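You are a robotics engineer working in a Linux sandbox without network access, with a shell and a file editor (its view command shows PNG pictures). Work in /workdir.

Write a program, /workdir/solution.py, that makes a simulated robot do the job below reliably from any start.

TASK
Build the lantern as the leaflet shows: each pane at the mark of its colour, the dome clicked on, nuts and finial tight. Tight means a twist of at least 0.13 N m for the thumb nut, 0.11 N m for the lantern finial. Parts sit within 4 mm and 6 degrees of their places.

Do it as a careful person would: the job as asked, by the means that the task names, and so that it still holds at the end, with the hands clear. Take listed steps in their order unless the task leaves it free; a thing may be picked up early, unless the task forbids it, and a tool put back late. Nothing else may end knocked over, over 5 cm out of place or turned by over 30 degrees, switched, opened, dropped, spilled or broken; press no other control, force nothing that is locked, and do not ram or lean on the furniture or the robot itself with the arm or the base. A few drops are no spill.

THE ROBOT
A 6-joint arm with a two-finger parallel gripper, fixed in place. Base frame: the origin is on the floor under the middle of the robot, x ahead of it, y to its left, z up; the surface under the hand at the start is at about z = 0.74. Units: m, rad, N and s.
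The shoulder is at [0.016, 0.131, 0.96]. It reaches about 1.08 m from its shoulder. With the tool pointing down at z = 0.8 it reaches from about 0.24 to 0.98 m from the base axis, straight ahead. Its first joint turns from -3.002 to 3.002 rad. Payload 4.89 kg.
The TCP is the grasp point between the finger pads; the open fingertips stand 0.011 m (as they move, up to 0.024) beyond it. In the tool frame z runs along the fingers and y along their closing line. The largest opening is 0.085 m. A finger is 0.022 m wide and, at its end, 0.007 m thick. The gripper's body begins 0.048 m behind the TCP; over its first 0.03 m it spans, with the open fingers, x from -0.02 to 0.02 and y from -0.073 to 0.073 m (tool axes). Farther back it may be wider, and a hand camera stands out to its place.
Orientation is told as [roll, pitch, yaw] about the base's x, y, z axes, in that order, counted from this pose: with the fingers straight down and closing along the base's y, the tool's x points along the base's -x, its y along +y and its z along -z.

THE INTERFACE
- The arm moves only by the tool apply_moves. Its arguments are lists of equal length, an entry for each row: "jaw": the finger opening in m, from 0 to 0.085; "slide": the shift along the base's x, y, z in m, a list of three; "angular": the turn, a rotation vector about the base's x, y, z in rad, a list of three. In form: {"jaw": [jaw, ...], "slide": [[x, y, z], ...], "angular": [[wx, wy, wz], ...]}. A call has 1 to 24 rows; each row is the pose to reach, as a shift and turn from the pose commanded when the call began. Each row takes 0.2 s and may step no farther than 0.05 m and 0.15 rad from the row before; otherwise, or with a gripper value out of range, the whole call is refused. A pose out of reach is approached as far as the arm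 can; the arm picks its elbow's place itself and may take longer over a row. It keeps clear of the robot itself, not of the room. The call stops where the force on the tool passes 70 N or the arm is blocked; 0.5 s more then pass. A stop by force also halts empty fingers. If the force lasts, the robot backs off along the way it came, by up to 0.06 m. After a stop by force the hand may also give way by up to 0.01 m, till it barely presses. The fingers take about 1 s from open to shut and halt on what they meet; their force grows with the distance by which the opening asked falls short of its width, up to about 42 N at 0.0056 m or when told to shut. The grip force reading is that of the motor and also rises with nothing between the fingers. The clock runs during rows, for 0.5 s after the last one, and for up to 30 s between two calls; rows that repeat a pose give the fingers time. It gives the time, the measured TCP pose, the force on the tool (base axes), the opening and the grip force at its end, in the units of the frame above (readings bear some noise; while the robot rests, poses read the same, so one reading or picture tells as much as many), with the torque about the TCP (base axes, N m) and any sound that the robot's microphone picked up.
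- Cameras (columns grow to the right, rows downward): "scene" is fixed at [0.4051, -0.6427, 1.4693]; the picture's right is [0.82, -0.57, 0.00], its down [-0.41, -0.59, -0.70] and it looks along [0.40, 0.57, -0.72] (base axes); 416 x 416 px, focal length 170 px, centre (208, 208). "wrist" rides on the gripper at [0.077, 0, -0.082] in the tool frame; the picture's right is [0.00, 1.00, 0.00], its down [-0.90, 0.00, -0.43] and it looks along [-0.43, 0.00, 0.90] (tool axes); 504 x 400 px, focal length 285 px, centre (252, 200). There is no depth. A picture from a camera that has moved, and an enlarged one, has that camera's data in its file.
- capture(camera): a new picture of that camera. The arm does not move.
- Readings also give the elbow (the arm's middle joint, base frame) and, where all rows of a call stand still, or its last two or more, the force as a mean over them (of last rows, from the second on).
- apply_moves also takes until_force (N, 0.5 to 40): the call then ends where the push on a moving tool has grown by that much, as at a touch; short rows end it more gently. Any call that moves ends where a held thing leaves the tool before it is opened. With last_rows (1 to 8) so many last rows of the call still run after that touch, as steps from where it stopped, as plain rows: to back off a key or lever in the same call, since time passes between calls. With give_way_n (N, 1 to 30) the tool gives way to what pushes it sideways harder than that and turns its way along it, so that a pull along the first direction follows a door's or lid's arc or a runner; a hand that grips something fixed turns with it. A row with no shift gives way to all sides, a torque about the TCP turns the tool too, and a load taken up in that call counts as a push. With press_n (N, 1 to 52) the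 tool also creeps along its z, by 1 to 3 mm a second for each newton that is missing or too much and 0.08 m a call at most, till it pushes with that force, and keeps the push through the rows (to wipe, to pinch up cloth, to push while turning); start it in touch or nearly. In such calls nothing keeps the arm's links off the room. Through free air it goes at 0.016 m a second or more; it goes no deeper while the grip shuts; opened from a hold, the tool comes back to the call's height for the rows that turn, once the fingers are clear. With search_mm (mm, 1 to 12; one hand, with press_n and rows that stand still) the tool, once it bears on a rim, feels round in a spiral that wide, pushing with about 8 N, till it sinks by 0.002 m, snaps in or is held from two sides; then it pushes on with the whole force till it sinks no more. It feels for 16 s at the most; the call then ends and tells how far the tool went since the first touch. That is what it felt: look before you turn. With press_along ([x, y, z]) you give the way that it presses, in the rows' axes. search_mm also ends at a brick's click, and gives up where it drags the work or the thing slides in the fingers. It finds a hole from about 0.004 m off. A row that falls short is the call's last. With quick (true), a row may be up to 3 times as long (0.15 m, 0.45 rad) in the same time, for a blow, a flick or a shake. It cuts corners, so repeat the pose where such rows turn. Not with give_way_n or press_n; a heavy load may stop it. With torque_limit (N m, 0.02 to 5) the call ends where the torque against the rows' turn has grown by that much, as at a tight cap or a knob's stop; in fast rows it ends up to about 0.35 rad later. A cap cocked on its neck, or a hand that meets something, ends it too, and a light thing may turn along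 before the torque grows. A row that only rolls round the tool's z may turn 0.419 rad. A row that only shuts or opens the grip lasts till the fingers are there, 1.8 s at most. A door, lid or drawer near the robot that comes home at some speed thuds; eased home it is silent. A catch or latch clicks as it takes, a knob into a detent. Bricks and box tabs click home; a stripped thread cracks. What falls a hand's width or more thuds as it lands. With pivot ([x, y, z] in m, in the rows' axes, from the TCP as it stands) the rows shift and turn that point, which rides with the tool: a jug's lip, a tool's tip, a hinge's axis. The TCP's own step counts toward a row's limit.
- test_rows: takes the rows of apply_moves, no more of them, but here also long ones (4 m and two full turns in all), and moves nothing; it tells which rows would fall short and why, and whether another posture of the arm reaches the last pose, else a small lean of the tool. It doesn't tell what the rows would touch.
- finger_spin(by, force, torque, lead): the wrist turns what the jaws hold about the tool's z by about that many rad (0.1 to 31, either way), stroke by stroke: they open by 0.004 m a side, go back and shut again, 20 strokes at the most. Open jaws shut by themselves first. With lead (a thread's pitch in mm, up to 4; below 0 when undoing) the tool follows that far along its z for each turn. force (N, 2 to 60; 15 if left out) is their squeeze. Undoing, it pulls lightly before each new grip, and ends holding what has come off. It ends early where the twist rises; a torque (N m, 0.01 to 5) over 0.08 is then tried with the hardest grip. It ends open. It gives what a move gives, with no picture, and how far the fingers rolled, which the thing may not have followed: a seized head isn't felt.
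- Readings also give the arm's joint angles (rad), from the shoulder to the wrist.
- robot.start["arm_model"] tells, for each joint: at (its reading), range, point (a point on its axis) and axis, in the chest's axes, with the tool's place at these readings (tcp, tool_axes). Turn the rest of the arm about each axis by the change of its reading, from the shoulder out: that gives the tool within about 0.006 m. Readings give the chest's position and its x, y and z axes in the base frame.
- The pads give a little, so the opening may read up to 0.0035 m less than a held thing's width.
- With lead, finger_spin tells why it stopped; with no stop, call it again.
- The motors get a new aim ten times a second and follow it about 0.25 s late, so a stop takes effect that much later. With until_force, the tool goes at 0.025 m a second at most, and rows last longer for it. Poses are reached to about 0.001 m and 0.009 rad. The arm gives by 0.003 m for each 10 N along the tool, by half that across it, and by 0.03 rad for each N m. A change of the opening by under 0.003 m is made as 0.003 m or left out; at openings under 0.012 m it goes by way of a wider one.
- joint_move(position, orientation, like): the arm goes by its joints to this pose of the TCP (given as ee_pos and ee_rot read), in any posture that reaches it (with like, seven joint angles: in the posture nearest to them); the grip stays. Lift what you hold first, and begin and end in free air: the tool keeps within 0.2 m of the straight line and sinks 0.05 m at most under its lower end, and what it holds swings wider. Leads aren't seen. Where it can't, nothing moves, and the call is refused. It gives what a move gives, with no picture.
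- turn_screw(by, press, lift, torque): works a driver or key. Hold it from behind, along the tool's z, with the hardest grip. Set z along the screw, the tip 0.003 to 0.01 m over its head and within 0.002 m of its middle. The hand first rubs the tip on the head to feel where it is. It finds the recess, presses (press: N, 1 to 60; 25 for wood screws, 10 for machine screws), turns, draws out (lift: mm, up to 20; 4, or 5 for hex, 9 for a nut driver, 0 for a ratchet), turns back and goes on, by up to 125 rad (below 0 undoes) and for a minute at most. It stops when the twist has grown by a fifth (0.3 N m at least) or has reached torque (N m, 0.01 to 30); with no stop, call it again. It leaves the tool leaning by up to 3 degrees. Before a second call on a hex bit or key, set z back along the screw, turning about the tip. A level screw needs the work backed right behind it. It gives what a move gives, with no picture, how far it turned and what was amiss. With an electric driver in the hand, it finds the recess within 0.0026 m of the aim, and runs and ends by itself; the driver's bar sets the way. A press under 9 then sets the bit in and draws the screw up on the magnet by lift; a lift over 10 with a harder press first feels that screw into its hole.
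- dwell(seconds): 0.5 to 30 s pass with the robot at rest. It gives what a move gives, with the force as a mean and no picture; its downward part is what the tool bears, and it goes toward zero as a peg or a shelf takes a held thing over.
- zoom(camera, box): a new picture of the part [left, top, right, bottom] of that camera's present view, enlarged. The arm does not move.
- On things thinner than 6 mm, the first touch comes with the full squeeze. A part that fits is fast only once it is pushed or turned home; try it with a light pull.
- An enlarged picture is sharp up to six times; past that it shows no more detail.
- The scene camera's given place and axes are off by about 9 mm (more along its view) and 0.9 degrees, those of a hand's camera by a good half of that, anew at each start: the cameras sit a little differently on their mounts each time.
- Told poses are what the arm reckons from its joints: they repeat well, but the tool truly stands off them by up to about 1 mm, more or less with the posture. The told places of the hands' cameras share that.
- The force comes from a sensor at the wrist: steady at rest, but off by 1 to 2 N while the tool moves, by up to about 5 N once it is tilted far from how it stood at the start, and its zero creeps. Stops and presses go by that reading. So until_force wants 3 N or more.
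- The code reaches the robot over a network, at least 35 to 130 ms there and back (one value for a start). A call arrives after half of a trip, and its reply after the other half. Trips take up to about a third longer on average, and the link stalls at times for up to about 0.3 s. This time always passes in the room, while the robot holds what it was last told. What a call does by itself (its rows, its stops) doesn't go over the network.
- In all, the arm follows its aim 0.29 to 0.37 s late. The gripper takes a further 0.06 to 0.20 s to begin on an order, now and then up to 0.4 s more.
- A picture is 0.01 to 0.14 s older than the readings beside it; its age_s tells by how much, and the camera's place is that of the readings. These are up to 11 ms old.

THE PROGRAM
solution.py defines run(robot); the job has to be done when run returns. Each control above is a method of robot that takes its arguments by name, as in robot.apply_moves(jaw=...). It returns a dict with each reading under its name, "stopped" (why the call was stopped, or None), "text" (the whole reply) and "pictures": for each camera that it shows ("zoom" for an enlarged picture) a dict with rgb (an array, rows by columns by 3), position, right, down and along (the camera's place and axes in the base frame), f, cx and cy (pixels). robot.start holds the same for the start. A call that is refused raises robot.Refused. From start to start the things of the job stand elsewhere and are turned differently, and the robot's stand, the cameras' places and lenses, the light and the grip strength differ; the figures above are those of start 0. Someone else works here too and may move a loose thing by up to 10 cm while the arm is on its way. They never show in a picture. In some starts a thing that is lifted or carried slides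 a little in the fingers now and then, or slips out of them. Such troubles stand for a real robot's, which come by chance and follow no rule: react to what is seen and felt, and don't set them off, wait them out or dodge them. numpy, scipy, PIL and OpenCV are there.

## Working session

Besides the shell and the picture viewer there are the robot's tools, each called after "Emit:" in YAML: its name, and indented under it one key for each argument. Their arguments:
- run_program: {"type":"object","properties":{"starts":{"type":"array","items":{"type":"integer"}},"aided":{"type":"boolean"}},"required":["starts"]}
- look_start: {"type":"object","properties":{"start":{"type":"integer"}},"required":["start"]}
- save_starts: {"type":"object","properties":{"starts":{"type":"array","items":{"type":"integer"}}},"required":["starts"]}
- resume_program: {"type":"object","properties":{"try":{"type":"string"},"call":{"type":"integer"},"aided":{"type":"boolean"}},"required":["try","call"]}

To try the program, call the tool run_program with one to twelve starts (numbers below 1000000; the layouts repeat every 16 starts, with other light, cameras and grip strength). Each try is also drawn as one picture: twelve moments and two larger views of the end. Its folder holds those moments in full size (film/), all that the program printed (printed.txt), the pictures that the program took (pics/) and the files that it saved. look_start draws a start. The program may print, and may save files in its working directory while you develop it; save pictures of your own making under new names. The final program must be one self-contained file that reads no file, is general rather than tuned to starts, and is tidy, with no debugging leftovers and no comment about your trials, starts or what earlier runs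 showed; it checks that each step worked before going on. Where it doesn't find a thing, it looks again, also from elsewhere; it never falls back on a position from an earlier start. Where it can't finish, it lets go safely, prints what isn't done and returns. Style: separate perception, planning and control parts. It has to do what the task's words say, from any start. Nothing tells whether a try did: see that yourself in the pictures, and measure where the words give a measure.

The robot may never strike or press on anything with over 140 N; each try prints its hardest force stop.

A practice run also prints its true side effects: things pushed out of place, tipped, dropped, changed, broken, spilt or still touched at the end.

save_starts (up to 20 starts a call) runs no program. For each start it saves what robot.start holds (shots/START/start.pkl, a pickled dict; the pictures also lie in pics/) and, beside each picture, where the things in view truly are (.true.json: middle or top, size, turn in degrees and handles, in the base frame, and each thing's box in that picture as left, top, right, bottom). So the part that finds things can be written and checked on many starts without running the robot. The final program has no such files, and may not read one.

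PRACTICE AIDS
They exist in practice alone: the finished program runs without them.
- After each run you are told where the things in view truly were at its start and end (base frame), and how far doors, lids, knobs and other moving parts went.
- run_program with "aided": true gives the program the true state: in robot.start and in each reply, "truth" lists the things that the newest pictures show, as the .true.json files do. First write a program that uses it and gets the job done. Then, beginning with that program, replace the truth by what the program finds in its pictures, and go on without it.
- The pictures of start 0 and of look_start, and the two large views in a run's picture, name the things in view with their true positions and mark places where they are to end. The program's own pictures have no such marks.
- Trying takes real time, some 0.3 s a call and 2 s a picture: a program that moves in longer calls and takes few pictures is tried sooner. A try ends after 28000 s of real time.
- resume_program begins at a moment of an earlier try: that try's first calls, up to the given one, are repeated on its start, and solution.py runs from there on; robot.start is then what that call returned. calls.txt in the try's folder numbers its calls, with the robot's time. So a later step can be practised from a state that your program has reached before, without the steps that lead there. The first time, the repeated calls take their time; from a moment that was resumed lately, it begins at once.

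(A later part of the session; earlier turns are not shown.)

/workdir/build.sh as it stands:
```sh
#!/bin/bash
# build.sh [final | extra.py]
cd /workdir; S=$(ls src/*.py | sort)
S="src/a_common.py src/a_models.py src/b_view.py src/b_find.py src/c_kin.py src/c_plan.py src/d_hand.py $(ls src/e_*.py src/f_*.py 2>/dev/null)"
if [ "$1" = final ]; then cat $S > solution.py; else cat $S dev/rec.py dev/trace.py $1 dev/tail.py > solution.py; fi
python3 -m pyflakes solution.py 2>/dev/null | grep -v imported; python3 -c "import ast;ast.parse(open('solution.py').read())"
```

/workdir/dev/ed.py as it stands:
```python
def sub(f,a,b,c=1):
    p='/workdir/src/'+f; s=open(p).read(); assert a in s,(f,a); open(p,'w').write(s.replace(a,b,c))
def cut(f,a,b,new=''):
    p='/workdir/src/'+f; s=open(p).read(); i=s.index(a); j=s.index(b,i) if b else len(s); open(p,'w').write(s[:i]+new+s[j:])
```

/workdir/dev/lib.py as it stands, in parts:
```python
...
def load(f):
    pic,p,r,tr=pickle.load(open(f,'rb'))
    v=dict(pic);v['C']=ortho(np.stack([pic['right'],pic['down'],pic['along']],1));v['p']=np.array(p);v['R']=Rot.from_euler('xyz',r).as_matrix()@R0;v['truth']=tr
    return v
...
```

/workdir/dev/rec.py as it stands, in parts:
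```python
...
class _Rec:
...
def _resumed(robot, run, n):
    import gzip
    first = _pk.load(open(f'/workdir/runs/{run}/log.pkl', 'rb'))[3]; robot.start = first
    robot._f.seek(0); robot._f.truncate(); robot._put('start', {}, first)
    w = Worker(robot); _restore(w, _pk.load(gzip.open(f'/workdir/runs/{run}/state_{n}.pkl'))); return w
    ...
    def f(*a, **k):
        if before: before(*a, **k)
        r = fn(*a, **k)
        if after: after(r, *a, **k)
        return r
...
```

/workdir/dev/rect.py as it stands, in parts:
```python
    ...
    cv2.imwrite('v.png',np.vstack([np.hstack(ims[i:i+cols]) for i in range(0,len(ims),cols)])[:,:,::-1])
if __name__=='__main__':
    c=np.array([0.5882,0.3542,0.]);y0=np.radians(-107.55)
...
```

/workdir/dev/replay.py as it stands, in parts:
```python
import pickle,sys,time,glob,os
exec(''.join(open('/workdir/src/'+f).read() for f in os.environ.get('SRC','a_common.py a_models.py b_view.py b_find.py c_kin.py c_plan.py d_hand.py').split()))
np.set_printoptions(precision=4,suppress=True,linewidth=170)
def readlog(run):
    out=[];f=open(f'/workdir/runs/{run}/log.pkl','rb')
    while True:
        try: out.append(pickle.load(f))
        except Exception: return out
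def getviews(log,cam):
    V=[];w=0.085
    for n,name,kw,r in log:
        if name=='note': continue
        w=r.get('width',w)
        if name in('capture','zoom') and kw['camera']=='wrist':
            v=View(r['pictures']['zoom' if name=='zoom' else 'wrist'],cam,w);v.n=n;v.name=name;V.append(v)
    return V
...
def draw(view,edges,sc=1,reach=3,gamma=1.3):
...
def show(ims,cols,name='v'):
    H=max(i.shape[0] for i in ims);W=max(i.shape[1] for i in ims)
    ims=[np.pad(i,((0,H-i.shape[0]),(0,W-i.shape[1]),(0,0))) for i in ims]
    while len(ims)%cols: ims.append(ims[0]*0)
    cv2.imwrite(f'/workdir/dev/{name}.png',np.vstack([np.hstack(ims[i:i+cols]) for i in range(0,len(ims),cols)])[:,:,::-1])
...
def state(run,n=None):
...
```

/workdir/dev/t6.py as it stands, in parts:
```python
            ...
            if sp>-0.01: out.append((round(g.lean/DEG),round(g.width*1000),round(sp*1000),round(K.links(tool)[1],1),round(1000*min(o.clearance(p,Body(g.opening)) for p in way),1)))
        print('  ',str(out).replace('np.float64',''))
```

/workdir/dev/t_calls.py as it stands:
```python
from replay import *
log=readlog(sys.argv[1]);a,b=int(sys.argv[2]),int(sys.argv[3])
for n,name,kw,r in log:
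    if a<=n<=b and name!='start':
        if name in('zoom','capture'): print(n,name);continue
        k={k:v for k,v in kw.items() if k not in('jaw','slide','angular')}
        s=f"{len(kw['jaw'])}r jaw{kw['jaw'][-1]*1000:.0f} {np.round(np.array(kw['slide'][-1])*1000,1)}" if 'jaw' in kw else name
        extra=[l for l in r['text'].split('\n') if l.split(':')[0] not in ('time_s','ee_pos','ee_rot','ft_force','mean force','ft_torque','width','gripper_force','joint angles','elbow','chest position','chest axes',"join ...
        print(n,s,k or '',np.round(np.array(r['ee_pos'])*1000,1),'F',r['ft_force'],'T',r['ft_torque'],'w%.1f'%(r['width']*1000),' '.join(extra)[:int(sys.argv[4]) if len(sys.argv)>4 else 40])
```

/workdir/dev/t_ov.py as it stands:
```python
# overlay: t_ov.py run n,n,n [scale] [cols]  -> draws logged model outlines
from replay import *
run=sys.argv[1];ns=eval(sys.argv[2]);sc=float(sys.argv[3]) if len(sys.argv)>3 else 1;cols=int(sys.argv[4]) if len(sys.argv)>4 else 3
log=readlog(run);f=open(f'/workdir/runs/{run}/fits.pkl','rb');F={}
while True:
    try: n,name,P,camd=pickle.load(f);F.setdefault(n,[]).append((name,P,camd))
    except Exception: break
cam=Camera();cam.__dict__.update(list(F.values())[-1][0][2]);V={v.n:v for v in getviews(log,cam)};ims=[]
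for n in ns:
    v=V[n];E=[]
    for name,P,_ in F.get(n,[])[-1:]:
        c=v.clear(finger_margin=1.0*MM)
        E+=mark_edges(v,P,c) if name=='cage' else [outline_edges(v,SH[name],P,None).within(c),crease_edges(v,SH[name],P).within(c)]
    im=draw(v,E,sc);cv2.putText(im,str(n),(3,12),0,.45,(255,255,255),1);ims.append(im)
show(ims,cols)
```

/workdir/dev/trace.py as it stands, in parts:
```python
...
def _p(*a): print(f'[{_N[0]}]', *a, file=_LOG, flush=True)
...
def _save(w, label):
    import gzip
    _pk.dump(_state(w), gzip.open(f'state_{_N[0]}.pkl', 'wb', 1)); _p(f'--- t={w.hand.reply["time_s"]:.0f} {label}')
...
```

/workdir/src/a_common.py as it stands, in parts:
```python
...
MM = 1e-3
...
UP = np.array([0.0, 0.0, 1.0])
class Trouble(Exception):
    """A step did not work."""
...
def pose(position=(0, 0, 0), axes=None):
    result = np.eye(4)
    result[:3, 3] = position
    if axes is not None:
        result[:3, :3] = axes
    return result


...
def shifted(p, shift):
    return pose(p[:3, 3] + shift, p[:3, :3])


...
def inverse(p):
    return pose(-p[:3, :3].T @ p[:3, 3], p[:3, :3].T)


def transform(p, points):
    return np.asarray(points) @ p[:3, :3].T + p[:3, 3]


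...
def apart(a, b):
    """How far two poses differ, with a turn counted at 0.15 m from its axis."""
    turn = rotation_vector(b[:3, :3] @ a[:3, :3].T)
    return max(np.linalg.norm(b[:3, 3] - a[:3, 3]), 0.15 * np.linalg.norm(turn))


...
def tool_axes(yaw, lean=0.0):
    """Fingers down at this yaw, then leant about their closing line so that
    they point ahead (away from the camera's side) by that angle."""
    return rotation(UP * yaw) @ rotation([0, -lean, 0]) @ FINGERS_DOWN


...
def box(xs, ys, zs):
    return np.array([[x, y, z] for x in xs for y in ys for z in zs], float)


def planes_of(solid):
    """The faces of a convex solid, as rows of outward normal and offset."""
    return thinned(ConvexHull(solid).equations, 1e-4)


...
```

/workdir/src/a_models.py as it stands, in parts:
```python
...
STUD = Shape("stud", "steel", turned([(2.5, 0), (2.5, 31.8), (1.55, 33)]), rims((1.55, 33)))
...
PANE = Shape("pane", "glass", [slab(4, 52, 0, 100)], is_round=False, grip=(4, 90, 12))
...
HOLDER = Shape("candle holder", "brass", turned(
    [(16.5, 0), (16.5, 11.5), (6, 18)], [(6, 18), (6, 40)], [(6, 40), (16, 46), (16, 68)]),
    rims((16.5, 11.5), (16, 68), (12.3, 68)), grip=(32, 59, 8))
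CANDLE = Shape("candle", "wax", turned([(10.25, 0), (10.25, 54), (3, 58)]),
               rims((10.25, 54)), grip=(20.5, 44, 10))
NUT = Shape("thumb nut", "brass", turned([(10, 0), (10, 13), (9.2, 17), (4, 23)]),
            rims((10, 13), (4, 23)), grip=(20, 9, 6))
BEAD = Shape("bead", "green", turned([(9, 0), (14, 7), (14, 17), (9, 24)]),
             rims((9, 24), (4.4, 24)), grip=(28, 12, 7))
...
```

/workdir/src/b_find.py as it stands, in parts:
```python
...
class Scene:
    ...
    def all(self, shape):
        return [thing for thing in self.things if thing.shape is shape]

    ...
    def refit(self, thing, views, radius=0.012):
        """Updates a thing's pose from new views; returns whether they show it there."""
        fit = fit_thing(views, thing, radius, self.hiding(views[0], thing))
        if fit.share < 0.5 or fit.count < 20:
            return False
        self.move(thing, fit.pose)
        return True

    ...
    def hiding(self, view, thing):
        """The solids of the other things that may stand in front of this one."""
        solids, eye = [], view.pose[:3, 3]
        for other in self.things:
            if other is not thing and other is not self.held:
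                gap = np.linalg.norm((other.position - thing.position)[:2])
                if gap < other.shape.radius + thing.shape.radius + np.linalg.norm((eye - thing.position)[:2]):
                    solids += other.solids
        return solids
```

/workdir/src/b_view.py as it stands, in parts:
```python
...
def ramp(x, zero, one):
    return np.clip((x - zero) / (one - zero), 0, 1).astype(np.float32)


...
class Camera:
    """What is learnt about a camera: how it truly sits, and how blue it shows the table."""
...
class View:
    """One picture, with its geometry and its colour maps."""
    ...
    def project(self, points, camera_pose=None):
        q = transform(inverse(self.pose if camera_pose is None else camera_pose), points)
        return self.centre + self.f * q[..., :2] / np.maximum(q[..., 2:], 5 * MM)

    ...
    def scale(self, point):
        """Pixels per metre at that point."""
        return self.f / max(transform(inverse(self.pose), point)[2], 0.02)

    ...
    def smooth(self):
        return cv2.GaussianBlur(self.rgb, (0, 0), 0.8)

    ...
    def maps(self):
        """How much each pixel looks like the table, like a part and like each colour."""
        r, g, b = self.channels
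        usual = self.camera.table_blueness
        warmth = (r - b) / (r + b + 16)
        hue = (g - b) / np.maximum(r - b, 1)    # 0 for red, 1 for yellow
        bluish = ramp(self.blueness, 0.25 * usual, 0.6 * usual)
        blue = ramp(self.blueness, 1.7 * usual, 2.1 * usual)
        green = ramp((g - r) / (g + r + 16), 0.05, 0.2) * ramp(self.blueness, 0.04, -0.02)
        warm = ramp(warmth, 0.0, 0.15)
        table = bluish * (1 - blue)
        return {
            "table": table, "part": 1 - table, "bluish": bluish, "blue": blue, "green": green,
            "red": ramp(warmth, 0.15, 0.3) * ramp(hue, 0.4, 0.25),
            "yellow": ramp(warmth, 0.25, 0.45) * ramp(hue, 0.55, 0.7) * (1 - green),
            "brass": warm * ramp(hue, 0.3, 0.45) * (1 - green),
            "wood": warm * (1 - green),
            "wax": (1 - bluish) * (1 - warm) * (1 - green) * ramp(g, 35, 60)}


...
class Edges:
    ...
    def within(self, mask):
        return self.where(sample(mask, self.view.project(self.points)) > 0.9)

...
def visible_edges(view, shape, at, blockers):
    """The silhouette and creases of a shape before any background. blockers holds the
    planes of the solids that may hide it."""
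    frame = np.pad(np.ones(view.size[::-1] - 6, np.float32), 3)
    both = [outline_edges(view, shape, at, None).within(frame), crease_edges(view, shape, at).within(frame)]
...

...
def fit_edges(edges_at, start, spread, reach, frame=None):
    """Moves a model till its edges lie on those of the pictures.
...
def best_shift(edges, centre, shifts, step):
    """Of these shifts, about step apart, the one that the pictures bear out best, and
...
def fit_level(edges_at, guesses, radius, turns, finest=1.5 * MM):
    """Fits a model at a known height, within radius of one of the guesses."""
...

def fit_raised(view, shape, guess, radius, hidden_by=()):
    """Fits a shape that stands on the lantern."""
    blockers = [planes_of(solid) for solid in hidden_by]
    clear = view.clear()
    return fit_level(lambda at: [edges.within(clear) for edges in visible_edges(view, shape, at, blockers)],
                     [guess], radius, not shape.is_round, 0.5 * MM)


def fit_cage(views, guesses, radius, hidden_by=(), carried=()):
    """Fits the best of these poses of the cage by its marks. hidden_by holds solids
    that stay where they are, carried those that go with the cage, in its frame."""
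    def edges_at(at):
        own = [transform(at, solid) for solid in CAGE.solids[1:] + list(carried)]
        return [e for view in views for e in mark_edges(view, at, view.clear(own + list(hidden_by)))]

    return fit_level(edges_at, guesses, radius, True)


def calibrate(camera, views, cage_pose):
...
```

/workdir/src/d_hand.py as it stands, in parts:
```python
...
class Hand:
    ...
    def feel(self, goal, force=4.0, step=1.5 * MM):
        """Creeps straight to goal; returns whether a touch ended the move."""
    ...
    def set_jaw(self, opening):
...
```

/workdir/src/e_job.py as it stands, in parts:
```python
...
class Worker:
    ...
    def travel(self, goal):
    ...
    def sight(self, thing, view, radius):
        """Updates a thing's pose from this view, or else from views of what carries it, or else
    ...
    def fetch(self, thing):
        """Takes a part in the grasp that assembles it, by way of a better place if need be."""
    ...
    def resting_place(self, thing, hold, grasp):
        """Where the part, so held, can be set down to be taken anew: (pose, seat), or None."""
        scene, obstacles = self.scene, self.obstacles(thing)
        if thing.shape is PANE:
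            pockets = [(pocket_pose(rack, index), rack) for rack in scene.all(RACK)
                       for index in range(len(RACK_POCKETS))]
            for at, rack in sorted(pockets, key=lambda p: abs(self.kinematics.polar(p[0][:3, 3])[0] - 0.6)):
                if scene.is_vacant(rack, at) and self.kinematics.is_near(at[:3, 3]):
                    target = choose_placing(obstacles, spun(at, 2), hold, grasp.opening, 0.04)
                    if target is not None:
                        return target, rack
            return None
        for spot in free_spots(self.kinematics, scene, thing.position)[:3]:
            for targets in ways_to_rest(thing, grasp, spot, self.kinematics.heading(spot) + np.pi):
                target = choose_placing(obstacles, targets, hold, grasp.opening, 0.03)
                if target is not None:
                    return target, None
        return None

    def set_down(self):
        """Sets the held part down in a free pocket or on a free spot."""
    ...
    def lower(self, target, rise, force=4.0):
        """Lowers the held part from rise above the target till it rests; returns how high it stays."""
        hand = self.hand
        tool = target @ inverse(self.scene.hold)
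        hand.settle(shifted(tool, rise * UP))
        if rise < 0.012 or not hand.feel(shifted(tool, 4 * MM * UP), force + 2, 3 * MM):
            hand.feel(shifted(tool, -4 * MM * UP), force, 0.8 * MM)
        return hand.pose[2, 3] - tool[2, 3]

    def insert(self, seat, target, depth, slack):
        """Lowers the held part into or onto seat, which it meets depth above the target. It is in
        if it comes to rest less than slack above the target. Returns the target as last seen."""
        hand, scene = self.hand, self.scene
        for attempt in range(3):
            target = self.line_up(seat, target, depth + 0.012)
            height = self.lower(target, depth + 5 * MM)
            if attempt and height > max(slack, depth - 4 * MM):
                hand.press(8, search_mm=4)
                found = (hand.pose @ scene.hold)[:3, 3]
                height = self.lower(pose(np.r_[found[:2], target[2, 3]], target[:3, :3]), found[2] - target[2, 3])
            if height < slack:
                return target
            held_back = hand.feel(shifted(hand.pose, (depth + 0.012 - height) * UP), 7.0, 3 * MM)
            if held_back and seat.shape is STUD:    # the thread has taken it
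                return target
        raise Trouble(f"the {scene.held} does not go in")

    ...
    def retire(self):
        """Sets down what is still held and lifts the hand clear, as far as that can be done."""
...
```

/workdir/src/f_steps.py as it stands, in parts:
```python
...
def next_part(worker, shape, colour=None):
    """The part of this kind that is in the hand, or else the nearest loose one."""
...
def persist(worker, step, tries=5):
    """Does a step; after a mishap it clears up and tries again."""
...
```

Emit:
resume_program:
  try: "023_start31"
  call: 60
  aided: true

```text
start 31: the program ran to its end; ended at 307 s after 101 calls; force stops 0; side effects: none; picture: runs/026_start31/film.png
truly, at the start (base frame, m): lantern cage middle [0.761, 0.45, 0.807], turned 90.0 degrees; lantern pane middle [0.52, 0.819, 0.798], turned 18.0 degrees; lantern pane middle [0.541, 0.75, 0.798], turned 18.0 degrees; lantern pane middle [0.563, 0.681, 0.798], turned 18.0 degrees; lantern pane middle [0.585, 0.613, 0.798], turned 18.0 degrees; lantern pane middle [0.735, 0.832, 0.798], turned -8.0 degrees; lantern pane middle [0.725, 0.761, 0.798], turned -8.0 degrees; lantern pane middle [0.716, 0.69, 0.798], turned -8.0 degrees; lantern pane middle [0.706, 0.618, 0.798], turned -8.0 degrees; candle holder middle [0.81, 0.647, 0.774], turned 22.0 degrees; short candle middle [0.76, 0.321, 0.769], turned 37.0 degrees; lantern crown middle [0.48, 0.339, 0.75], turned 37.0 degrees; lantern bead middle [0.802, 0.077, 0.752], turned 111.0 degrees; thumb nut middle [0.53, 0.027, 0.751], turned -143.0 degrees; thumb nut middle [0.598, 0.069, 0.751], turned -167.0 degrees; thumb nut middle [0.739, 0.166, 0.751], turned -80.0 degrees
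truly, at the end (base frame, m): lantern cage middle [0.735, 0.435, 0.807], turned 91.0 degrees; lantern pane middle [0.52, 0.819, 0.798], turned 18.0 degrees; lantern pane middle [0.541, 0.75, 0.798], turned 18.0 degrees; lantern pane middle [0.683, 0.381, 0.81], turned -134.0 degrees; lantern pane middle [0.585, 0.613, 0.798], turned 18.0 degrees; lantern pane middle [0.735, 0.832, 0.798], turned -8.0 degrees; lantern pane middle [0.725, 0.761, 0.798], turned -8.0 degrees; lantern pane middle [0.716, 0.69, 0.798], turned -8.0 degrees; lantern pane middle [0.706, 0.618, 0.798], turned -8.0 degrees; candle holder middle [0.736, 0.435, 0.794], turned 110.0 degrees; short candle middle [0.735, 0.435, 0.839], turned -37.0 degrees; lantern crown middle [0.48, 0.339, 0.75], turned 37.0 degrees; lantern dome middle [0.883, 0.217, 0.804], turned -5.0 degrees
```

Emit:
resume_program:
  try: "023_start16"
  call: 222
  aided: true

```text
start 16: the program ran to its end; ended at 646 s after 117 calls; force stops 0; side effects: none; picture: runs/027_start16/film.png
truly, at the start (base frame, m): lantern cage middle [0.722, 0.36, 0.807], turned -88.0 degrees; lantern pane middle [0.506, 0.697, 0.798], turned 11.0 degrees; lantern pane middle [0.519, 0.626, 0.798], turned 11.0 degrees; lantern pane middle [0.533, 0.555, 0.798], turned 11.0 degrees; lantern pane middle [0.546, 0.484, 0.798], turned 11.0 degrees; lantern pane middle [0.78, 0.747, 0.798], turned 22.0 degrees; lantern pane middle [0.806, 0.68, 0.798], turned 22.0 degrees; lantern pane middle [0.832, 0.613, 0.798], turned 22.0 degrees; lantern pane middle [0.859, 0.546, 0.798], turned 22.0 degrees; candle holder middle [0.892, 0.35, 0.774], turned 17.0 degrees; short candle middle [0.875, 0.405, 0.769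], turned -165.0 degrees; lantern crown middle [0.452, 0.228, 0.75], turned 19.0 degrees; lantern bead middle [0.633, -0.043, 0.752], turned -38.0 degrees; thumb nut middle [0.564, 0.049, 0.751], turned 30.0 degrees; thumb nut middle [0.606, -0.144, 0.751], turned -13.0 degrees; thumb nut middle [0.733, -0.005, 0.751], turned 25.0 degrees
truly, at the end (base frame, m): lantern cage middle [0.722, 0.36, 0.807], turned -88.0 degrees; lantern pane middle [0.668, 0.411, 0.81], turned -43.0 degrees; lantern pane middle [0.72, 0.434, 0.81], turned -88.0 degrees; lantern pane middle [0.671, 0.305, 0.81], turned -133.0 degrees; lantern pane middle [0.648, 0.358, 0.81], turned 2.0 degrees; lantern pane middle [0.772, 0.415, 0.81], turned -133.0 degrees; lantern pane middle [0.797, 0.363, 0.81], turned 2.0 degrees; lantern pane middle [0.725, 0.286, 0.81], turned -88.0 degrees; lantern pane middle [0.776, 0.309, 0.81], turned -43.0 degrees; candle holder middle [0.722, 0.36, 0.794], turned 4.0 degrees; short candle middle [0.721, 0.36, 0.839], turned 152.0 degrees; lantern crown middle [0.452, 0.228, 0.75], turned 19.0 degrees; lantern dome middle [0.733, 0.108, 0.804], turned -123.0 degrees
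```

```bash
cd /workdir; cut -c1-130 runs/026_start31/trace.txt runs/027_start16/trace.txt; cd dev; python3 t_calls.py 026_start31 66 74 200
```

```text
[60] --- t=122 [(0, 'cage')]
[60]   DRAG [-26.9 -17.3   0. ] 45.0
[63]   refit cage [-0.8 -0.4  0. ] r[0.  0.  0.2] 0.68 106
[68]   post width 0.0221
[74]   refit cage [0.6 2.2 0. ] r[0.  0.  1.2] 0.83 303
[74] --- t=152 [(1, 'candle holder')]
[74]   grasp candle holder [0.808 0.647 0.74 ] lean 30 w 32
[78]   refit candle holder [ 1.1 -0.2  0. ] r[0. 0. 0.] 0.99 430
[85]   hold candle holder [ 0.2 -0.1 -0.1] r[0.  0.1 0. ] 0.99 660 w30.7
[85]      true-held [ 0.6  1.  -0.4] tilt 0 yaw 21.9
[89]   hold candle holder [ 0.1  0.  -0.3] r[ 0.  -0.1 -0. ] 0.99 659 w30.7
[89]      true-held [-0.1 -0.2 -1. ] tilt 0 yaw 21.8
[93]   lower -0.1 [1.9 0.1 2.6]
[95]   grasp candle holder [0.41  0.606 0.74 ] lean 0 w 32
[98]   refit candle holder [0.3 0.3 0. ] r[0. 0. 0.] 0.92 451
[105]   hold candle holder [ 1.2 -0.1  0.1] r[-0.  -0.1  0. ] 0.97 493 w30.4
[105]      true-held [-1.8 -0.6  0.6] tilt 0 yaw -26.2
[108]   refit cage [0.4 0.5 0. ] r[0.  0.  0.1] 0.87 231
[110]   hold candle holder [-0.3  0.   0.2] r[-0.  -0.1  0. ] 0.88 449 w30.4
[110]      true-held [-0.9  0.1  0.3] tilt 1 yaw -26.2
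[114]   lower 0.4 [-0.1 -0.2  0.7]
[117]   refit candle holder [0.5 0.6 0. ] r[0. 0. 0.] 0.91 456
[117]   shows candle holder True
[117] --- t=223 [(2, 'candle')]
[117]   grasp candle [0.758 0.322 0.74 ] lean 0 w 20
[120]   refit candle [ 0.6 -0.1  0. ] r[0. 0. 0.] 0.83 100
[126]   hold candle [-0.6 -0.   0. ] r[-0.  -0.2 -0. ] 0.80 251 w20.1
[126]      true-held [ 0.6 -0.5  0. ] tilt 0 yaw 36.8
[129]   refit cage [-0.1 -0.2  0. ] r[ 0.  0. -0.] 0.83 268
[131]   hold candle [-0.2  0.   0.1] r[-0.  -0.2  0. ] 0.84 260 w20.1
[131]      true-held [-0.6 -0.3 -0.5] tilt 0 yaw 36.9
[135]   lower -0.1 [0.6 0.  0.7]
[138]   refit candle [-0.3 -0.1  0. ] r[0. 0. 0.] 1.00 209
[138]   shows candle True
[138] --- t=258 [(3, 'pane 1')]
[138]   grasp blue pane [0.561 0.681 0.748] lean 0 w 4
[141]   refit rack [ 0.3 -0.1  0. ] r[0. 0. 0.] 1.00 112
[146]      true-held [ 0.7 -1.3 -0.2] tilt 0 yaw 0.2
[150]   refit cage [-0.1  0.3  0. ] r[ 0.   0.  -0.1] 0.80 242
[151]      true-held [-0.4  0.5  0.2] tilt 0 yaw 0.1
[156]   lower 0.0 [ 0.  -0.4  1.2]
[160]   shows blue pane True
[161] --- t=307 end
[161] END
[222] --- t=422 [(8, 'pane 6')]
[222]   grasp yellow pane [0.806 0.679 0.748] lean 30 w 52
[225]   refit rack [0.2 0.3 0. ] r[ 0.   0.  -0.1] 1.00 116
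[230]      true-held [-3.   0.3  2. ] tilt 6 yaw 0.6
[233]   refit rack [-0.3  0.1  0. ] r[ 0.   0.  -0.1] 1.00 139
[234]      true-held [-3.8  0.4  2.8] tilt 6 yaw 0.1
[237]   lower -0.1 [0.4 1.1 0.9]
[239]   grasp yellow pane [0.546 0.484 0.748] lean 0 w 4
[242]   refit rack [-0.2  0.1  0. ] r[0. 0. 0.] 0.91 64
[248]      true-held [-0.6 -0.2  0. ] tilt 0 yaw 0.5
[251]   refit cage [0.1 0.3 0. ] r[0. 0. 0.] 0.85 185
[252]      true-held [-1.   0.3  0.2] tilt 0 yaw 0.3
[257]   lower 0.3 [0.6 0.1 0.9]
[261]   shows yellow pane True
[261] --- t=497 [(9, 'pane 7')]
[261]   grasp green pane [0.859 0.546 0.748] lean 15 w 52
[264]   refit rack [ 0.1 -0.1  0. ] r[0.  0.  0.1] 0.99 84
[269]      true-held [0.1 0.5 0.6] tilt 0 yaw 0.1
[272]   refit rack [ 0.3 -0.1  0. ] r[ 0.   0.  -0.1] 1.00 134
[273]      true-held [ 0.  -0.1  0.8] tilt 0 yaw -0.6
[277]   lower 0.6 [0.7 0.2 0.8]
[279]   grasp green pane [0.546 0.484 0.748] lean 0 w 4
[282]   refit rack [-0.1 -0.2  0. ] r[0.  0.  0.1] 0.99 76
[287]      true-held [ 0.  -0.8 -0.2] tilt 0 yaw 0.2
[290]   refit cage [ 0.1 -0.1  0. ] r[0. 0. 0.] 0.88 194
[291]      true-held [ 0.1  0.6 -0.4] tilt 0 yaw 0.4
[296]   lower -0.3 [ 0.4 -0.1  0. ]
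[300]   shows green pane True
[300] --- t=570 [(10, 'pane 8')]
[300]   grasp red pane [0.833 0.612 0.748] lean 30 w 52
[303]   refit rack [-0.1 -0.2  0. ] r[ 0.   0.  -0.1] 1.00 118
[308]      true-held [0.3 0.3 0.4] tilt 0 yaw 0.5
[311]   refit rack [-0.   0.1  0. ] r[ 0.   0.  -0.1] 1.00 140
[312]      true-held [-0.  -0.3  0.1] tilt 0 yaw 0.4
[316]   lower 0.3 [0.8 0.6 0.5]
[318]   grasp red pane [0.546 0.484 0.748] lean 0 w 4
[321]   refit rack [ 0.3 -0.2  0. ] r[0.  0.  0.1] 0.99 76
[325]      true-held [0.2 0.4 0.2] tilt 0 yaw 0.3
[328]   refit cage [0.1 0.3 0. ] r[0. 0. 0.] 0.90 162
[329]      true-held [-0.1  0.   0.3] tilt 0 yaw -0.1
[334]   lower 0.3 [ 0.4 -0.7  0.7]
[338]   shows red pane True
[339] --- t=646 end
[339] END
66 11r jaw41 [ 24.4  10.  -26.8] {'until_force': 6.0} [672.9 413.6 801.4] F [-3.8, 0.1, -0.5] T [-0.04, -0.5, -0.21] w41.3 
67 4r jaw41 [ 1.1  0.6 -0.2]  [674.3 414.3 800.9] F [-3.7, 0.3, -1.2] T [-0.03, -0.54, -0.22] w41.3 
68 2r jaw0 [0. 0. 0.]  [674.8 414.9 800.9] F [-3.7, 0.2, -1.3] T [0.17, -0.49, -0.02] w22.1 
69 12r jaw0 [-26.9 -17.3   0. ] {'until_force': 30.0} [649.4 398.1 800.9] F [2.4, 3.9, -1.2] T [0.1, -0.78, -0.23] w22.1 
70 4r jaw0 [0.8 0.5 0. ]  [649.4 398.1 800.9] F [-0.2, 1.8, -1.2] T [0.19, -0.59, -0.14] w22.1 
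71 2r jaw41 [0. 0. 0.]  [649.4 398.1 800.9] F [-4.0, 0.4, -1.3] T [-0.03, -0.59, -0.25] w41.3 
72 6r jaw41 [-32.6 -13.7  35.3]  [615.2 384.2 836.3] F [-3.7, 0.1, -0.9] T [0.01, -0.51, -0.22] w41.3 
73 19r jaw41 [119.3  40.2 213.8]  [ 734.8  423.9 1050.1] F [-0.4, -0.6, -0.4] T [0.07, -0.07, -0.01] w41.3 
74 zoom
```

Emit:
resume_program:
  try: "023_start27"
  call: 499
  aided: true

```text
start 27: the program ran to its end; ended at 1178 s after 70 calls; force stops 0; side effects: none; picture: runs/028_start27/film.png
truly, at the start (base frame, m): lantern cage middle [0.637, 0.384, 0.807], turned -98.0 degrees; lantern pane middle [0.472, 0.722, 0.798], turned -15.0 degrees; lantern pane middle [0.454, 0.652, 0.798], turned -15.0 degrees; lantern pane middle [0.435, 0.582, 0.798], turned -15.0 degrees; lantern pane middle [0.417, 0.513, 0.798], turned -15.0 degrees; lantern pane middle [0.792, 0.76, 0.798], turned -18.0 degrees; lantern pane middle [0.769, 0.691, 0.798], turned -18.0 degrees; lantern pane middle [0.747, 0.623, 0.798], turned -18.0 degrees; lantern pane middle [0.724, 0.555, 0.798], turned -18.0 degrees; candle holder middle [0.559, 0.519, 0.774], turned -12.0 degrees; short candle middle [0.449, 0.429, 0.769], turned -177.0 degrees; lantern crown middle [0.511, 0.161, 0.75], turned -103.0 degrees; lantern bead middle [0.799, 0.006, 0.752], turned -129.0 degrees; thumb nut middle [0.623, -0.029, 0.751], turned 179.0 degrees; thumb nut middle [0.5, 0.017, 0.751], turned -43.0 degrees; thumb nut middle [0.556, -0.012, 0.751], turned -137.0 degrees
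truly, at the end (base frame, m): lantern cage middle [0.637, 0.384, 0.807], turned -98.0 degrees; lantern pane middle [0.592, 0.443, 0.81], turned -53.0 degrees; lantern pane middle [0.647, 0.458, 0.81], turned -98.0 degrees; lantern pane middle [0.563, 0.393, 0.81], turned -8.0 degrees; lantern crown middle [0.637, 0.384, 0.872], turned -98.0 degrees; lantern bead middle [0.637, 0.383, 0.974], turned 149.0 degrees; thumb nut middle [0.657, 0.305, 0.882], turned -53.0 degrees; thumb nut middle [0.617, 0.463, 0.882], turned 24.0 degrees; thumb nut middle [0.559, 0.364, 0.882], turned 65.0 degrees; thumb nut middle [0.716, 0.404, 0.882], turned 72.0 degrees; lantern dome middle [0.637, 0.384, 0.931], turned -100.0 degrees; lantern finial middle [0.637, 0.384, 1.004], turned -155.0 degrees
```

```bash
cd /workdir; cut -c1-150 runs/028_start27/trace.txt
```

```text
[499] --- t=914 [(18, 'finial')]
[499]   grasp finial [0.884 0.01  0.751] lean 90 w 24
[502]   refit finial [ 0.7 -1.7  0. ] r[ 0. -0.  3.] 0.97 199
[508]   hold finial [-0.3 -0.2  0. ] r[-0.   0.1  0. ] 0.99 297 w24.0
[511]   hold finial [-0.  -0.1  0. ] r[ 0. -0.  0.] 1.00 275 w24.0
[515]   lower 0.1 [-0.7 -0.4  0.1]
[517]   grasp finial [ 0.784 -0.194  0.751] lean 45 w 24
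[520]   refit finial [2.2 7.5 4.4] r[-24.8  -3.3   0.4] 0.93 194
[520]   grasp finial [ 0.787 -0.186  0.756] lean 70 w 24
[522]   refit finial [ 0.1 -0.   0. ] r[-0.  0. -0.] 0.89 185
[528]   hold finial [-0.  -0.4  0.1] r[ 0.  -0.1 -0. ] 0.86 224 w24.0
[531]   hold finial [-0.1  0.   0.2] r[ 0.  -0.2  0. ] 0.93 243 w24.0
[535]   lower -0.5 [-0.5 -1.5 -0.7]
[537]   grasp finial [ 0.784 -0.194  0.739] lean 0 w 24
[540]   refit finial [-1.1  0.4  0. ] r[0. 0. 0.] 0.95 246
[546]   hold finial [ 0.5 -0.2 -0. ] r[ 0.   0.1 -0. ] 0.84 266 w23.5
[550]   refit stud [-2.1 -0.4  0. ] r[0. 0. 0.] 0.91 40
[552]   hold finial [-0. -0.  0.] r[-0.   0.1 -0. ] 0.87 269 w23.5
[554]   lower 4.3 [-0.4 -0.5  0.6]
[557]   refit stud [2.6 1.  0. ] r[0. 0. 0.] 0.90 27
[559]   hold finial [-0.  0.  0.] r[-0.  0.  0.] 0.87 271 w23.5
[562]   lower 0.3 [-1.4 -1.   0.3]
[563]   spin False 18.326 None [ 636.8  384.1 1014.4] [0.1, -0.19, 0.01]
[564]   spin False 15.708 None [ 636.   383.2 1012.9] [0.05, -0.12, 0.02]
[565]   spin True 4.119 the twist at the wrist rose to the torque asked for [ 636.2  384.6 1012.3] [0.05, -0.14, 0.01]
[568]   refit finial [0.  0.1 0. ] r[0. 0. 0.] 0.99 298
[568]   shows finial True
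[569] --- t=1178 end
[569] END
```

```bash
cd /workdir/dev && python3 t_ov.py 028_start27 550,557 1.2 2; grep -h 'refit stud' ../runs/022*/trace.txt ../runs/023_start1[79]/trace.txt ../runs/023_start26/trace.txt
```

```text
[323]   refit stud [ 0.2 -0.2  0. ] r[0. 0. 0.] 1.00 61
[346]   refit stud [ 0.2 -0.2  0. ] r[0. 0. 0.] 0.98 59
[370]   refit stud [-0.9 -0.4  0. ] r[0. 0. 0.] 0.97 59
[392]   refit stud [-0.4 -1.   0. ] r[0. 0. 0.] 0.97 58
[436]   refit stud [0.  0.2 0. ] r[0. 0. 0.] 0.99 68
[474]   refit stud [-0.3  0.2  0. ] r[0. 0. 0.] 0.98 41
[391]   refit stud [-0.4 -0.5  0. ] r[0. 0. 0.] 0.91 53
[412]   refit stud [ 0.  -0.2  0. ] r[0. 0. 0.] 0.97 57
[431]   refit stud [-0.5 -0.4  0. ] r[0. 0. 0.] 0.90 52
[450]   refit stud [-1.  -0.7  0. ] r[0. 0. 0.] 0.95 55
[492]   refit stud [0.1 0.2 0. ] r[0. 0. 0.] 0.97 89
[530]   refit stud [-0.1 -0.   0. ] r[0. 0. 0.] 0.94 47
[397]   refit stud [ 0.3 -1.3  0. ] r[0. 0. 0.] 0.95 60
[414]   refit stud [ 0.3 -0.7  0. ] r[0. 0. 0.] 0.94 58
[433]   refit stud [-0.3 -0.1  0. ] r[0. 0. 0.] 0.90 56
[452]   refit stud [-0.6 -0.1  0. ] r[0. 0. 0.] 0.95 59
[494]   refit stud [0.9 0.2 0. ] r[0. 0. 0.] 0.77 54
[533]   refit stud [ 0.1 -0.3  0. ] r[0. 0. 0.] 0.98 44
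[341]   refit stud [0.3 0.2 0. ] r[0. 0. 0.] 1.00 62
[361]   refit stud [-0.2  0.6  0. ] r[0. 0. 0.] 0.98 61
[382]   refit stud [-0.  -0.9  0. ] r[0. 0. 0.] 0.94 59
[402]   refit stud [0.6 0.2 0. ] r[0. 0. 0.] 0.97 61
[444]   refit stud [ 0.  -0.6  0. ] r[0. 0. 0.] 0.97 67
[483]   refit stud [-5.6  2.   0. ] r[0. 0. 0.] 0.51 28
[485]   refit stud [-0.2  0.5  0. ] r[0. 0. 0.] 0.87 33
```

View /workdir/dev/v.png

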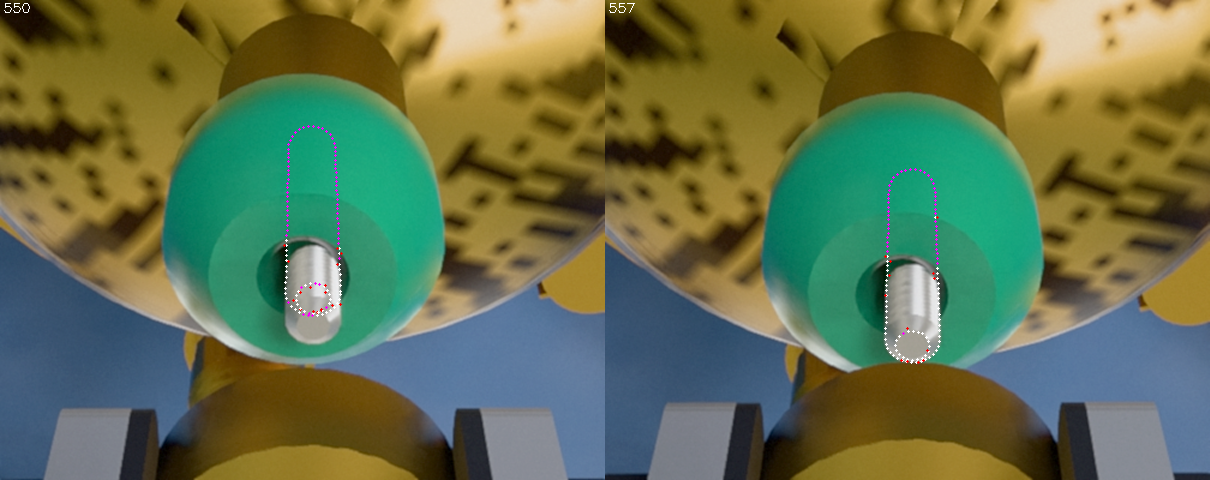

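```bash
cd /workdir/dev && cat > t9.py <<'EOF'
from replay import *
def studviews():
    out=[]
    for run in ('022_start2','022_start20','023_start17','023_start19','023_start26','023_start27','028_start27')+tuple(sys.argv[1:]):
        log=readlog(run);f=open(f'/workdir/runs/{run}/fits.pkl','rb');F=[]
        while True:
            try: F.append(pickle.load(f))
            except Exception: break
        cam=Camera();cam.__dict__.update(F[-1][3]);V={v.n:v for v in getviews(log,cam)}
        for n,name,P,_ in F:
            if name=='stud' and not(run=='023_start27' and n>560):
                _,sc=state(run,n);t=min(sc.all(STUD),key=lambda t:apart(t.pose,P));v=V[n]
                if v.scale(P[:3,3])>4000: out.append((run,n,v,t.pose,P,[s for o in sc.things if o is not t and o.root is sc.cage for s in o.solids]))
    return out
if __name__=='__main__':
    S=studviews();pickle.dump([(r,n,dict(rgb=v.rgb.astype(np.uint8),f=v.f,cx=v.centre[0],cy=v.centre[1],position=v.told[:3,3],right=v.told[:3,0],down=v.told[:3,1],along=v.told[:3,2]),v.camera.__dict__,v.opening,a,P,h) for r,n,v,a,P,h in S],open('studs.pkl','wb'))
    ims=[]
    for run,n,v,a,P,h in S:
        c=v.project(transform(P,28*MM*UP)).astype(int);s=int(v.scale(P[:3,3]+.03*UP)*.009)
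        im=np.pad(v.rgb,((200,200),(200,200),(0,0)))[c[1]+200-s:c[1]+200+s,c[0]+200-s:c[0]+200+s].astype(np.uint8)
        im=cv2.resize(im,(140,140));cv2.putText(im,f'{run[-2:]}:{n}',(2,10),0,.4,(255,0,0));ims.append(im)
    show(ims,8)
EOF
python3 t9.py
```

```text
(no output)
```

View /workdir/dev/v.png

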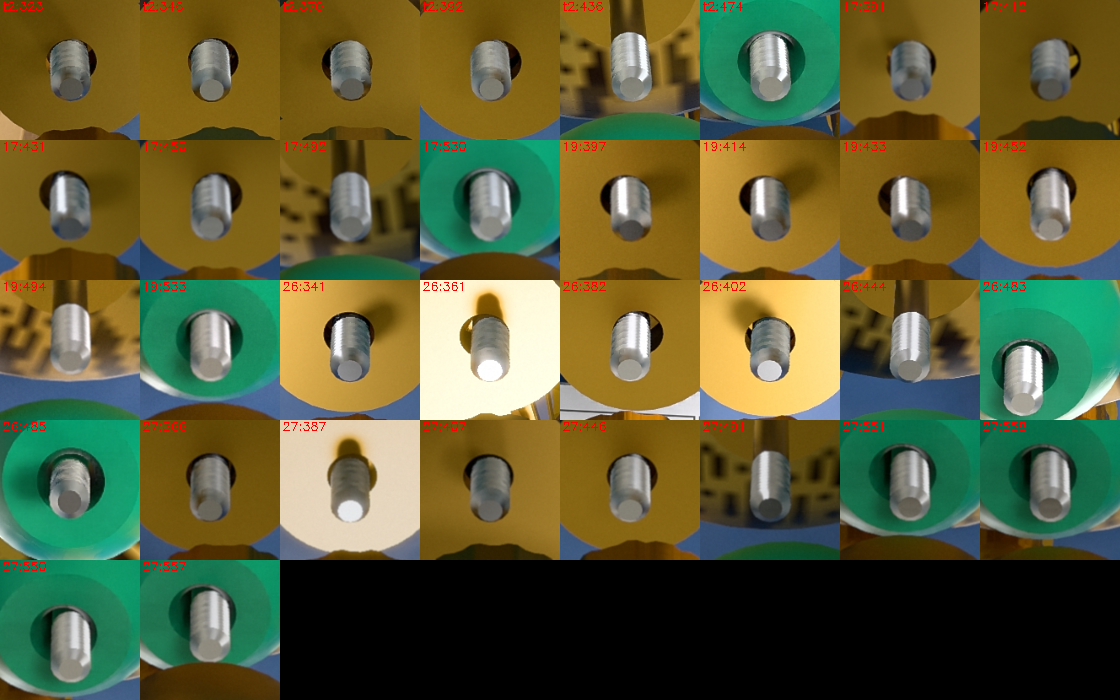

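```bash
cd /workdir/dev && python3 - <<'EOF'
from ed import *
sub('b_view.py','''        table = bluish * (1 - blue)
''','''        table = bluish * (1 - blue)
        tinted = ramp(np.ptp(self.smooth, axis=2) / (self.smooth.max(axis=2) + 16), 0.15, 0.35)
''')
sub('b_view.py','''            "wood": warm * (1 - green),
''','''            "wood": warm * (1 - green), "steel": 1 - tinted, "tinted": tinted,
''')
cut('b_view.py','def fit_raised','def fit_cage','''def fit_raised(view, shape, guess, radius, hidden_by=()):
    """Fits a shape that stands on the lantern."""
    blockers, clear = [planes_of(solid) for solid in hidden_by], view.clear()

    def edges_at(at):
        return [edges.within(clear) for edges in visible_edges(view, shape, at, blockers)]

    if shape is not STUD:
        return fit_level(edges_at, [guess], radius, not shape.is_round, 0.5 * MM)
    # A stud's thread is full of edges; its grey colour tells its outline from them.
    outline, tip = edges_at(guess)
    grid = np.arange(-radius, radius, 0.3 * MM)
    shift, _ = best_shift([outline, tip] + 2 * [replace(outline, sides=("steel", "tinted"))],
                          guess[:3, 3], box(grid, grid, [0]), 0.4 * MM)
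    return fit_edges(edges_at, shifted(guess, shift), (0, 0, 0, 0.02, 0.02, 0), 0.7 * MM)


''')
EOF
cat > t10.py <<'EOF'
from replay import *
rng=np.random.default_rng(0);ims=[]
for run,n,pic,cd,op,a,P,h in pickle.load(open('studs.pkl','rb')):
    cam=Camera();cam.__dict__.update(cd);v=View(pic,cam,op)
    F=[fit_raised(v,STUD,shifted(a,np.r_[rng.uniform(-2.5,2.5,2),0]*MM*(k>0)),4*MM,h) for k in range(6)]
    D=np.array([(f.pose-a)[:2,3] for f in F])*1000
    print(run[-2:],n,D[0].round(1),'old',((P-a)[:2,3]*1000).round(1),'spread',np.ptp(D,axis=0).round(1),[round(f.share,2) for f in F],F[0].count)
    P=F[0].pose;c=v.project(transform(P,28*MM*UP)).astype(int);s=int(v.scale(P[:3,3]+.03*UP)*.007)
    im=draw(v,visible_edges(v,STUD,P,[planes_of(x) for x in h]),gamma=1)
    im=np.pad(im,((200,200),(200,200),(0,0)))[c[1]+200-s:c[1]+200+s,c[0]+200-s:c[0]+200+s];ims.append(cv2.resize(im,(140,140)))
show(ims,8)
EOF
python3 t10.py | sed 's/np.float64//g'
```

```text
t2 323 [ 0.2 -0.2] old [ 0.2 -0.2] spread [0. 0.] [1.0, 1.0, 1.0, 1.0, 1.0, 1.0] 61
t2 346 [ 0.2 -0.2] old [ 0.2 -0.2] spread [0. 0.] [1.0, 1.0, 1.0, 1.0, 1.0, 1.0] 60
t2 370 [-0.9 -0.4] old [-0.9 -0.4] spread [0. 0.] [0.97, 0.97, 0.97, 0.97, 0.97, 0.97] 59
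t2 392 [-0.4 -1. ] old [-0.4 -1. ] spread [0. 0.] [1.0, 1.0, 1.0, 1.0, 1.0, 1.0] 60
t2 436 [0.  0.2] old [0.  0.2] spread [0. 0.] [0.99, 0.99, 0.99, 0.99, 0.99, 0.99] 69
t2 474 [-0.3  0.2] old [-0.3  0.2] spread [0. 0.] [0.95, 0.95, 0.95, 0.95, 0.95, 0.95] 39
17 391 [-0.4 -0.5] old [-0.4 -0.5] spread [0. 0.] [0.95, 0.95, 0.95, 0.95, 0.95, 0.95] 55
17 412 [ 0.  -0.2] old [ 0.  -0.2] spread [0. 0.] [0.97, 0.97, 0.97, 0.97, 0.97, 0.97] 57
17 431 [-0.5 -0.5] old [-0.5 -0.4] spread [0. 0.] [0.9, 0.9, 0.9, 0.9, 0.9, 0.9] 52
17 450 [-1.  -0.7] old [-1.  -0.7] spread [0. 0.] [0.97, 0.97, 0.97, 0.97, 0.97, 0.97] 56
17 492 [0.1 0.2] old [0.1 0.2] spread [0. 0.] [0.97, 0.97, 0.97, 0.97, 0.97, 0.97] 89
17 530 [-0.1 -0. ] old [-0.1 -0. ] spread [0. 0.] [0.96, 0.96, 0.98, 0.96, 0.98, 0.96] 48
19 397 [ 0.3 -1.3] old [ 0.3 -1.3] spread [0. 0.] [0.95, 0.95, 0.95, 0.95, 0.95, 0.95] 60
19 414 [ 0.3 -0.7] old [ 0.3 -0.7] spread [0. 0.] [0.94, 0.95, 0.95, 0.95, 0.95, 0.95] 58
19 433 [-0.3 -0.1] old [-0.3 -0.1] spread [0. 0.] [0.9, 0.9, 0.9, 0.9, 0.9, 0.9] 56
19 452 [-0.6 -0.1] old [-0.6 -0.1] spread [0. 0.] [0.97, 0.97, 0.97, 0.97, 0.97, 0.97] 60
19 494 [-0.3 -0.4] old [0.9 0.2] spread [0. 0.] [0.96, 0.96, 0.96, 0.96, 0.96, 0.96] 55
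19 533 [ 0.1 -0.3] old [ 0.1 -0.3] spread [0. 0.] [0.96, 0.96, 0.96, 0.96, 0.96, 0.96] 43
26 341 [0.3 0.2] old [0.3 0.2] spread [0. 0.] [1.0, 1.0, 1.0, 1.0, 1.0, 1.0] 62
26 361 [-0.2  0.6] old [-0.2  0.6] spread [0. 0.] [0.98, 0.98, 0.98, 0.98, 0.98, 0.98] 61
26 382 [-0.  -0.9] old [-0.  -0.9] spread [0. 0.] [0.94, 0.94, 0.94, 0.94, 0.94, 0.94] 59
26 402 [0.6 0.2] old [0.6 0.2] spread [0. 0.] [0.98, 0.98, 0.98, 0.98, 0.98, 0.98] 62
26 444 [-0.  -0.6] old [ 0.  -0.6] spread [0. 0.] [0.99, 0.99, 0.99, 0.97, 0.97, 0.99] 68
26 483 [0.3 0.2] old [-5.6  2. ] spread [0. 0.] [0.95, 0.95, 0.95, 0.95, 0.95, 0.95] 40
26 485 [-0.2  0.5] old [-0.2  0.5] spread [0. 0.] [0.93, 0.93, 0.93, 0.93, 0.93, 0.93] 38
27 366 [ 0.3 -0.3] old [ 0.3 -0.3] spread [0. 0.] [0.98, 0.98, 0.98, 0.98, 0.98, 0.98] 59
27 387 [ 0.2 -0. ] old [ 0.2 -0. ] spread [0. 0.] [0.95, 0.95, 0.95, 0.95, 0.95, 0.95] 56
27 407 [0.4 0.4] old [0.4 0.4] spread [0. 0.] [0.98, 0.98, 0.98, 0.98, 0.98, 0.98] 58
27 446 [-0.1 -0. ] old [-0.1 -0. ] spread [0. 0.] [0.98, 0.98, 0.98, 0.98, 0.98, 0.98] 59
27 491 [-1.3 -0.3] old [-1.3 -0.3] spread [0. 0.] [0.97, 0.97, 0.97, 0.97, 0.97, 0.97] 61
27 551 [0.6 0.3] old [0.6 0.4] spread [0. 0.] [1.0, 1.0, 1.0, 0.97, 0.97, 0.97] 39
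27 558 [0.8 0.6] old [0.9 0.6] spread [0. 0.] [1.0, 0.97, 0.97, 1.0, 1.0, 0.97] 34
27 550 [0.8 0.8] old [-2.1 -0.4] spread [0. 0.] [0.89, 0.89, 0.89, 0.89, 0.89, 0.89] 32
27 557 [0.6 0.6] old [0.5 0.6] spread [0. 0.] [0.91, 0.91, 0.91, 0.91, 0.91, 0.91] 31
```

View /workdir/dev/v.png

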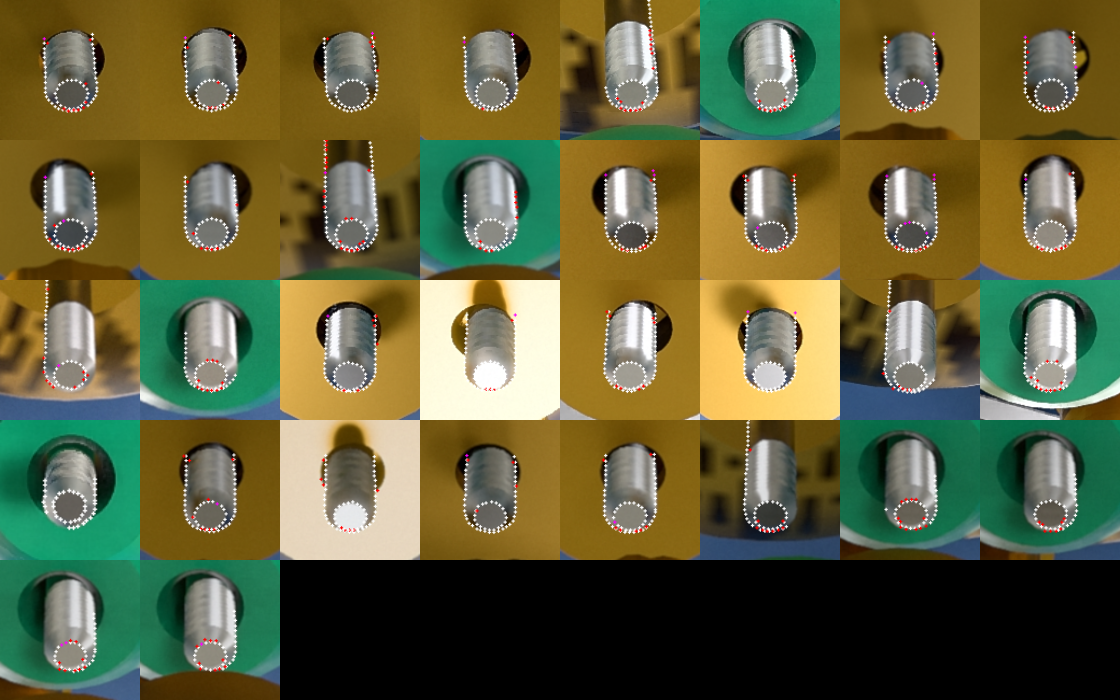

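```bash
cd /workdir/dev && python3 - <<'EOF'
from ed import *
sub('b_find.py','''                    solids += other.solids
        return solids''','''                    solids += [solid for solid in other.solids if np.ptp(solid[:, :2], axis=0).max() > 6 * MM]
        return solids''')
sub('b_find.py','''        """The solids of the other things that may stand in front of this one."""''','''        """The solids of the other things that may stand in front of this one, but for thin rods."""''')
sub('b_find.py','if fit.share < 0.5 or fit.count < 20:','if fit.share < (0.8 if thing.shape is STUD else 0.5) or fit.count < 20:')
sub('e_job.py','hand.feel(shifted(tool, -4 * MM * UP), force, 0.8 * MM)','hand.feel(shifted(tool, -OVERRUN * UP), force, 0.8 * MM)')
sub('e_job.py','''* 0.5

''','''* 0.5
OVERRUN = 7 * MM    # how far below its place a part is lowered if it meets nothing

''')
sub('e_job.py','''            if height < slack:
                return target
''','''            if MM - OVERRUN < height < slack:
                return target
''')
sub('e_job.py','''                return target
        raise Trouble(f"the {scene.held} does not go in")''','''                return target
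            if height < 0 or attempt:
                local = inverse(seat.pose) @ target
                self.sight(seat.root, None, 0.012)
                target = seat.pose @ local
        raise Trouble(f"the {scene.held} does not go in")''')
EOF
cat > x1.py <<'EOF'
def _drop_step(shape, colour, k, h):
    done = [False]
    def step(worker):
        part = next_part(worker, shape, colour); worker.fetch(part)
        if not done[0]:
            done[0] = True
            hand = worker.hand
            worker.travel(pose(np.array(k) + (worker.scene.height + h) * UP - transform(pose(axes=tool_axes(0.4)), worker.scene.hold[:3, 3]), tool_axes(0.4)))
            hand.set_jaw(hand.width + 0.02); hand.set_jaw(0.0); _p('DROPPED', hand.heard)
            raise Trouble('forced drop')
        worker.set_down()
    return step
def run(robot):
    worker = _resumed(robot, '023_start31', 60)
    for shape, colour, k, h in ((PANE, 'blue', (0.40, 0.55, 0), 0.13), (CANDLE, None, (0.62, 0.2, 0), 0.12), (NUT, None, (0.55, -0.1, 0), 0.15), (BEAD, None, (0.68, -0.08, 0), 0.15), (HOLDER, None, (0.45, 0.12, 0), 0.1)):
        try: persist(worker, _drop_step(shape, colour, k, h), 3)
        except Trouble: _p('FAILED', shape.name); worker.retire()
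    _save(worker, 'end')
EOF
cd .. && ./build.sh dev/x1.py
```

```text
(no output)
```

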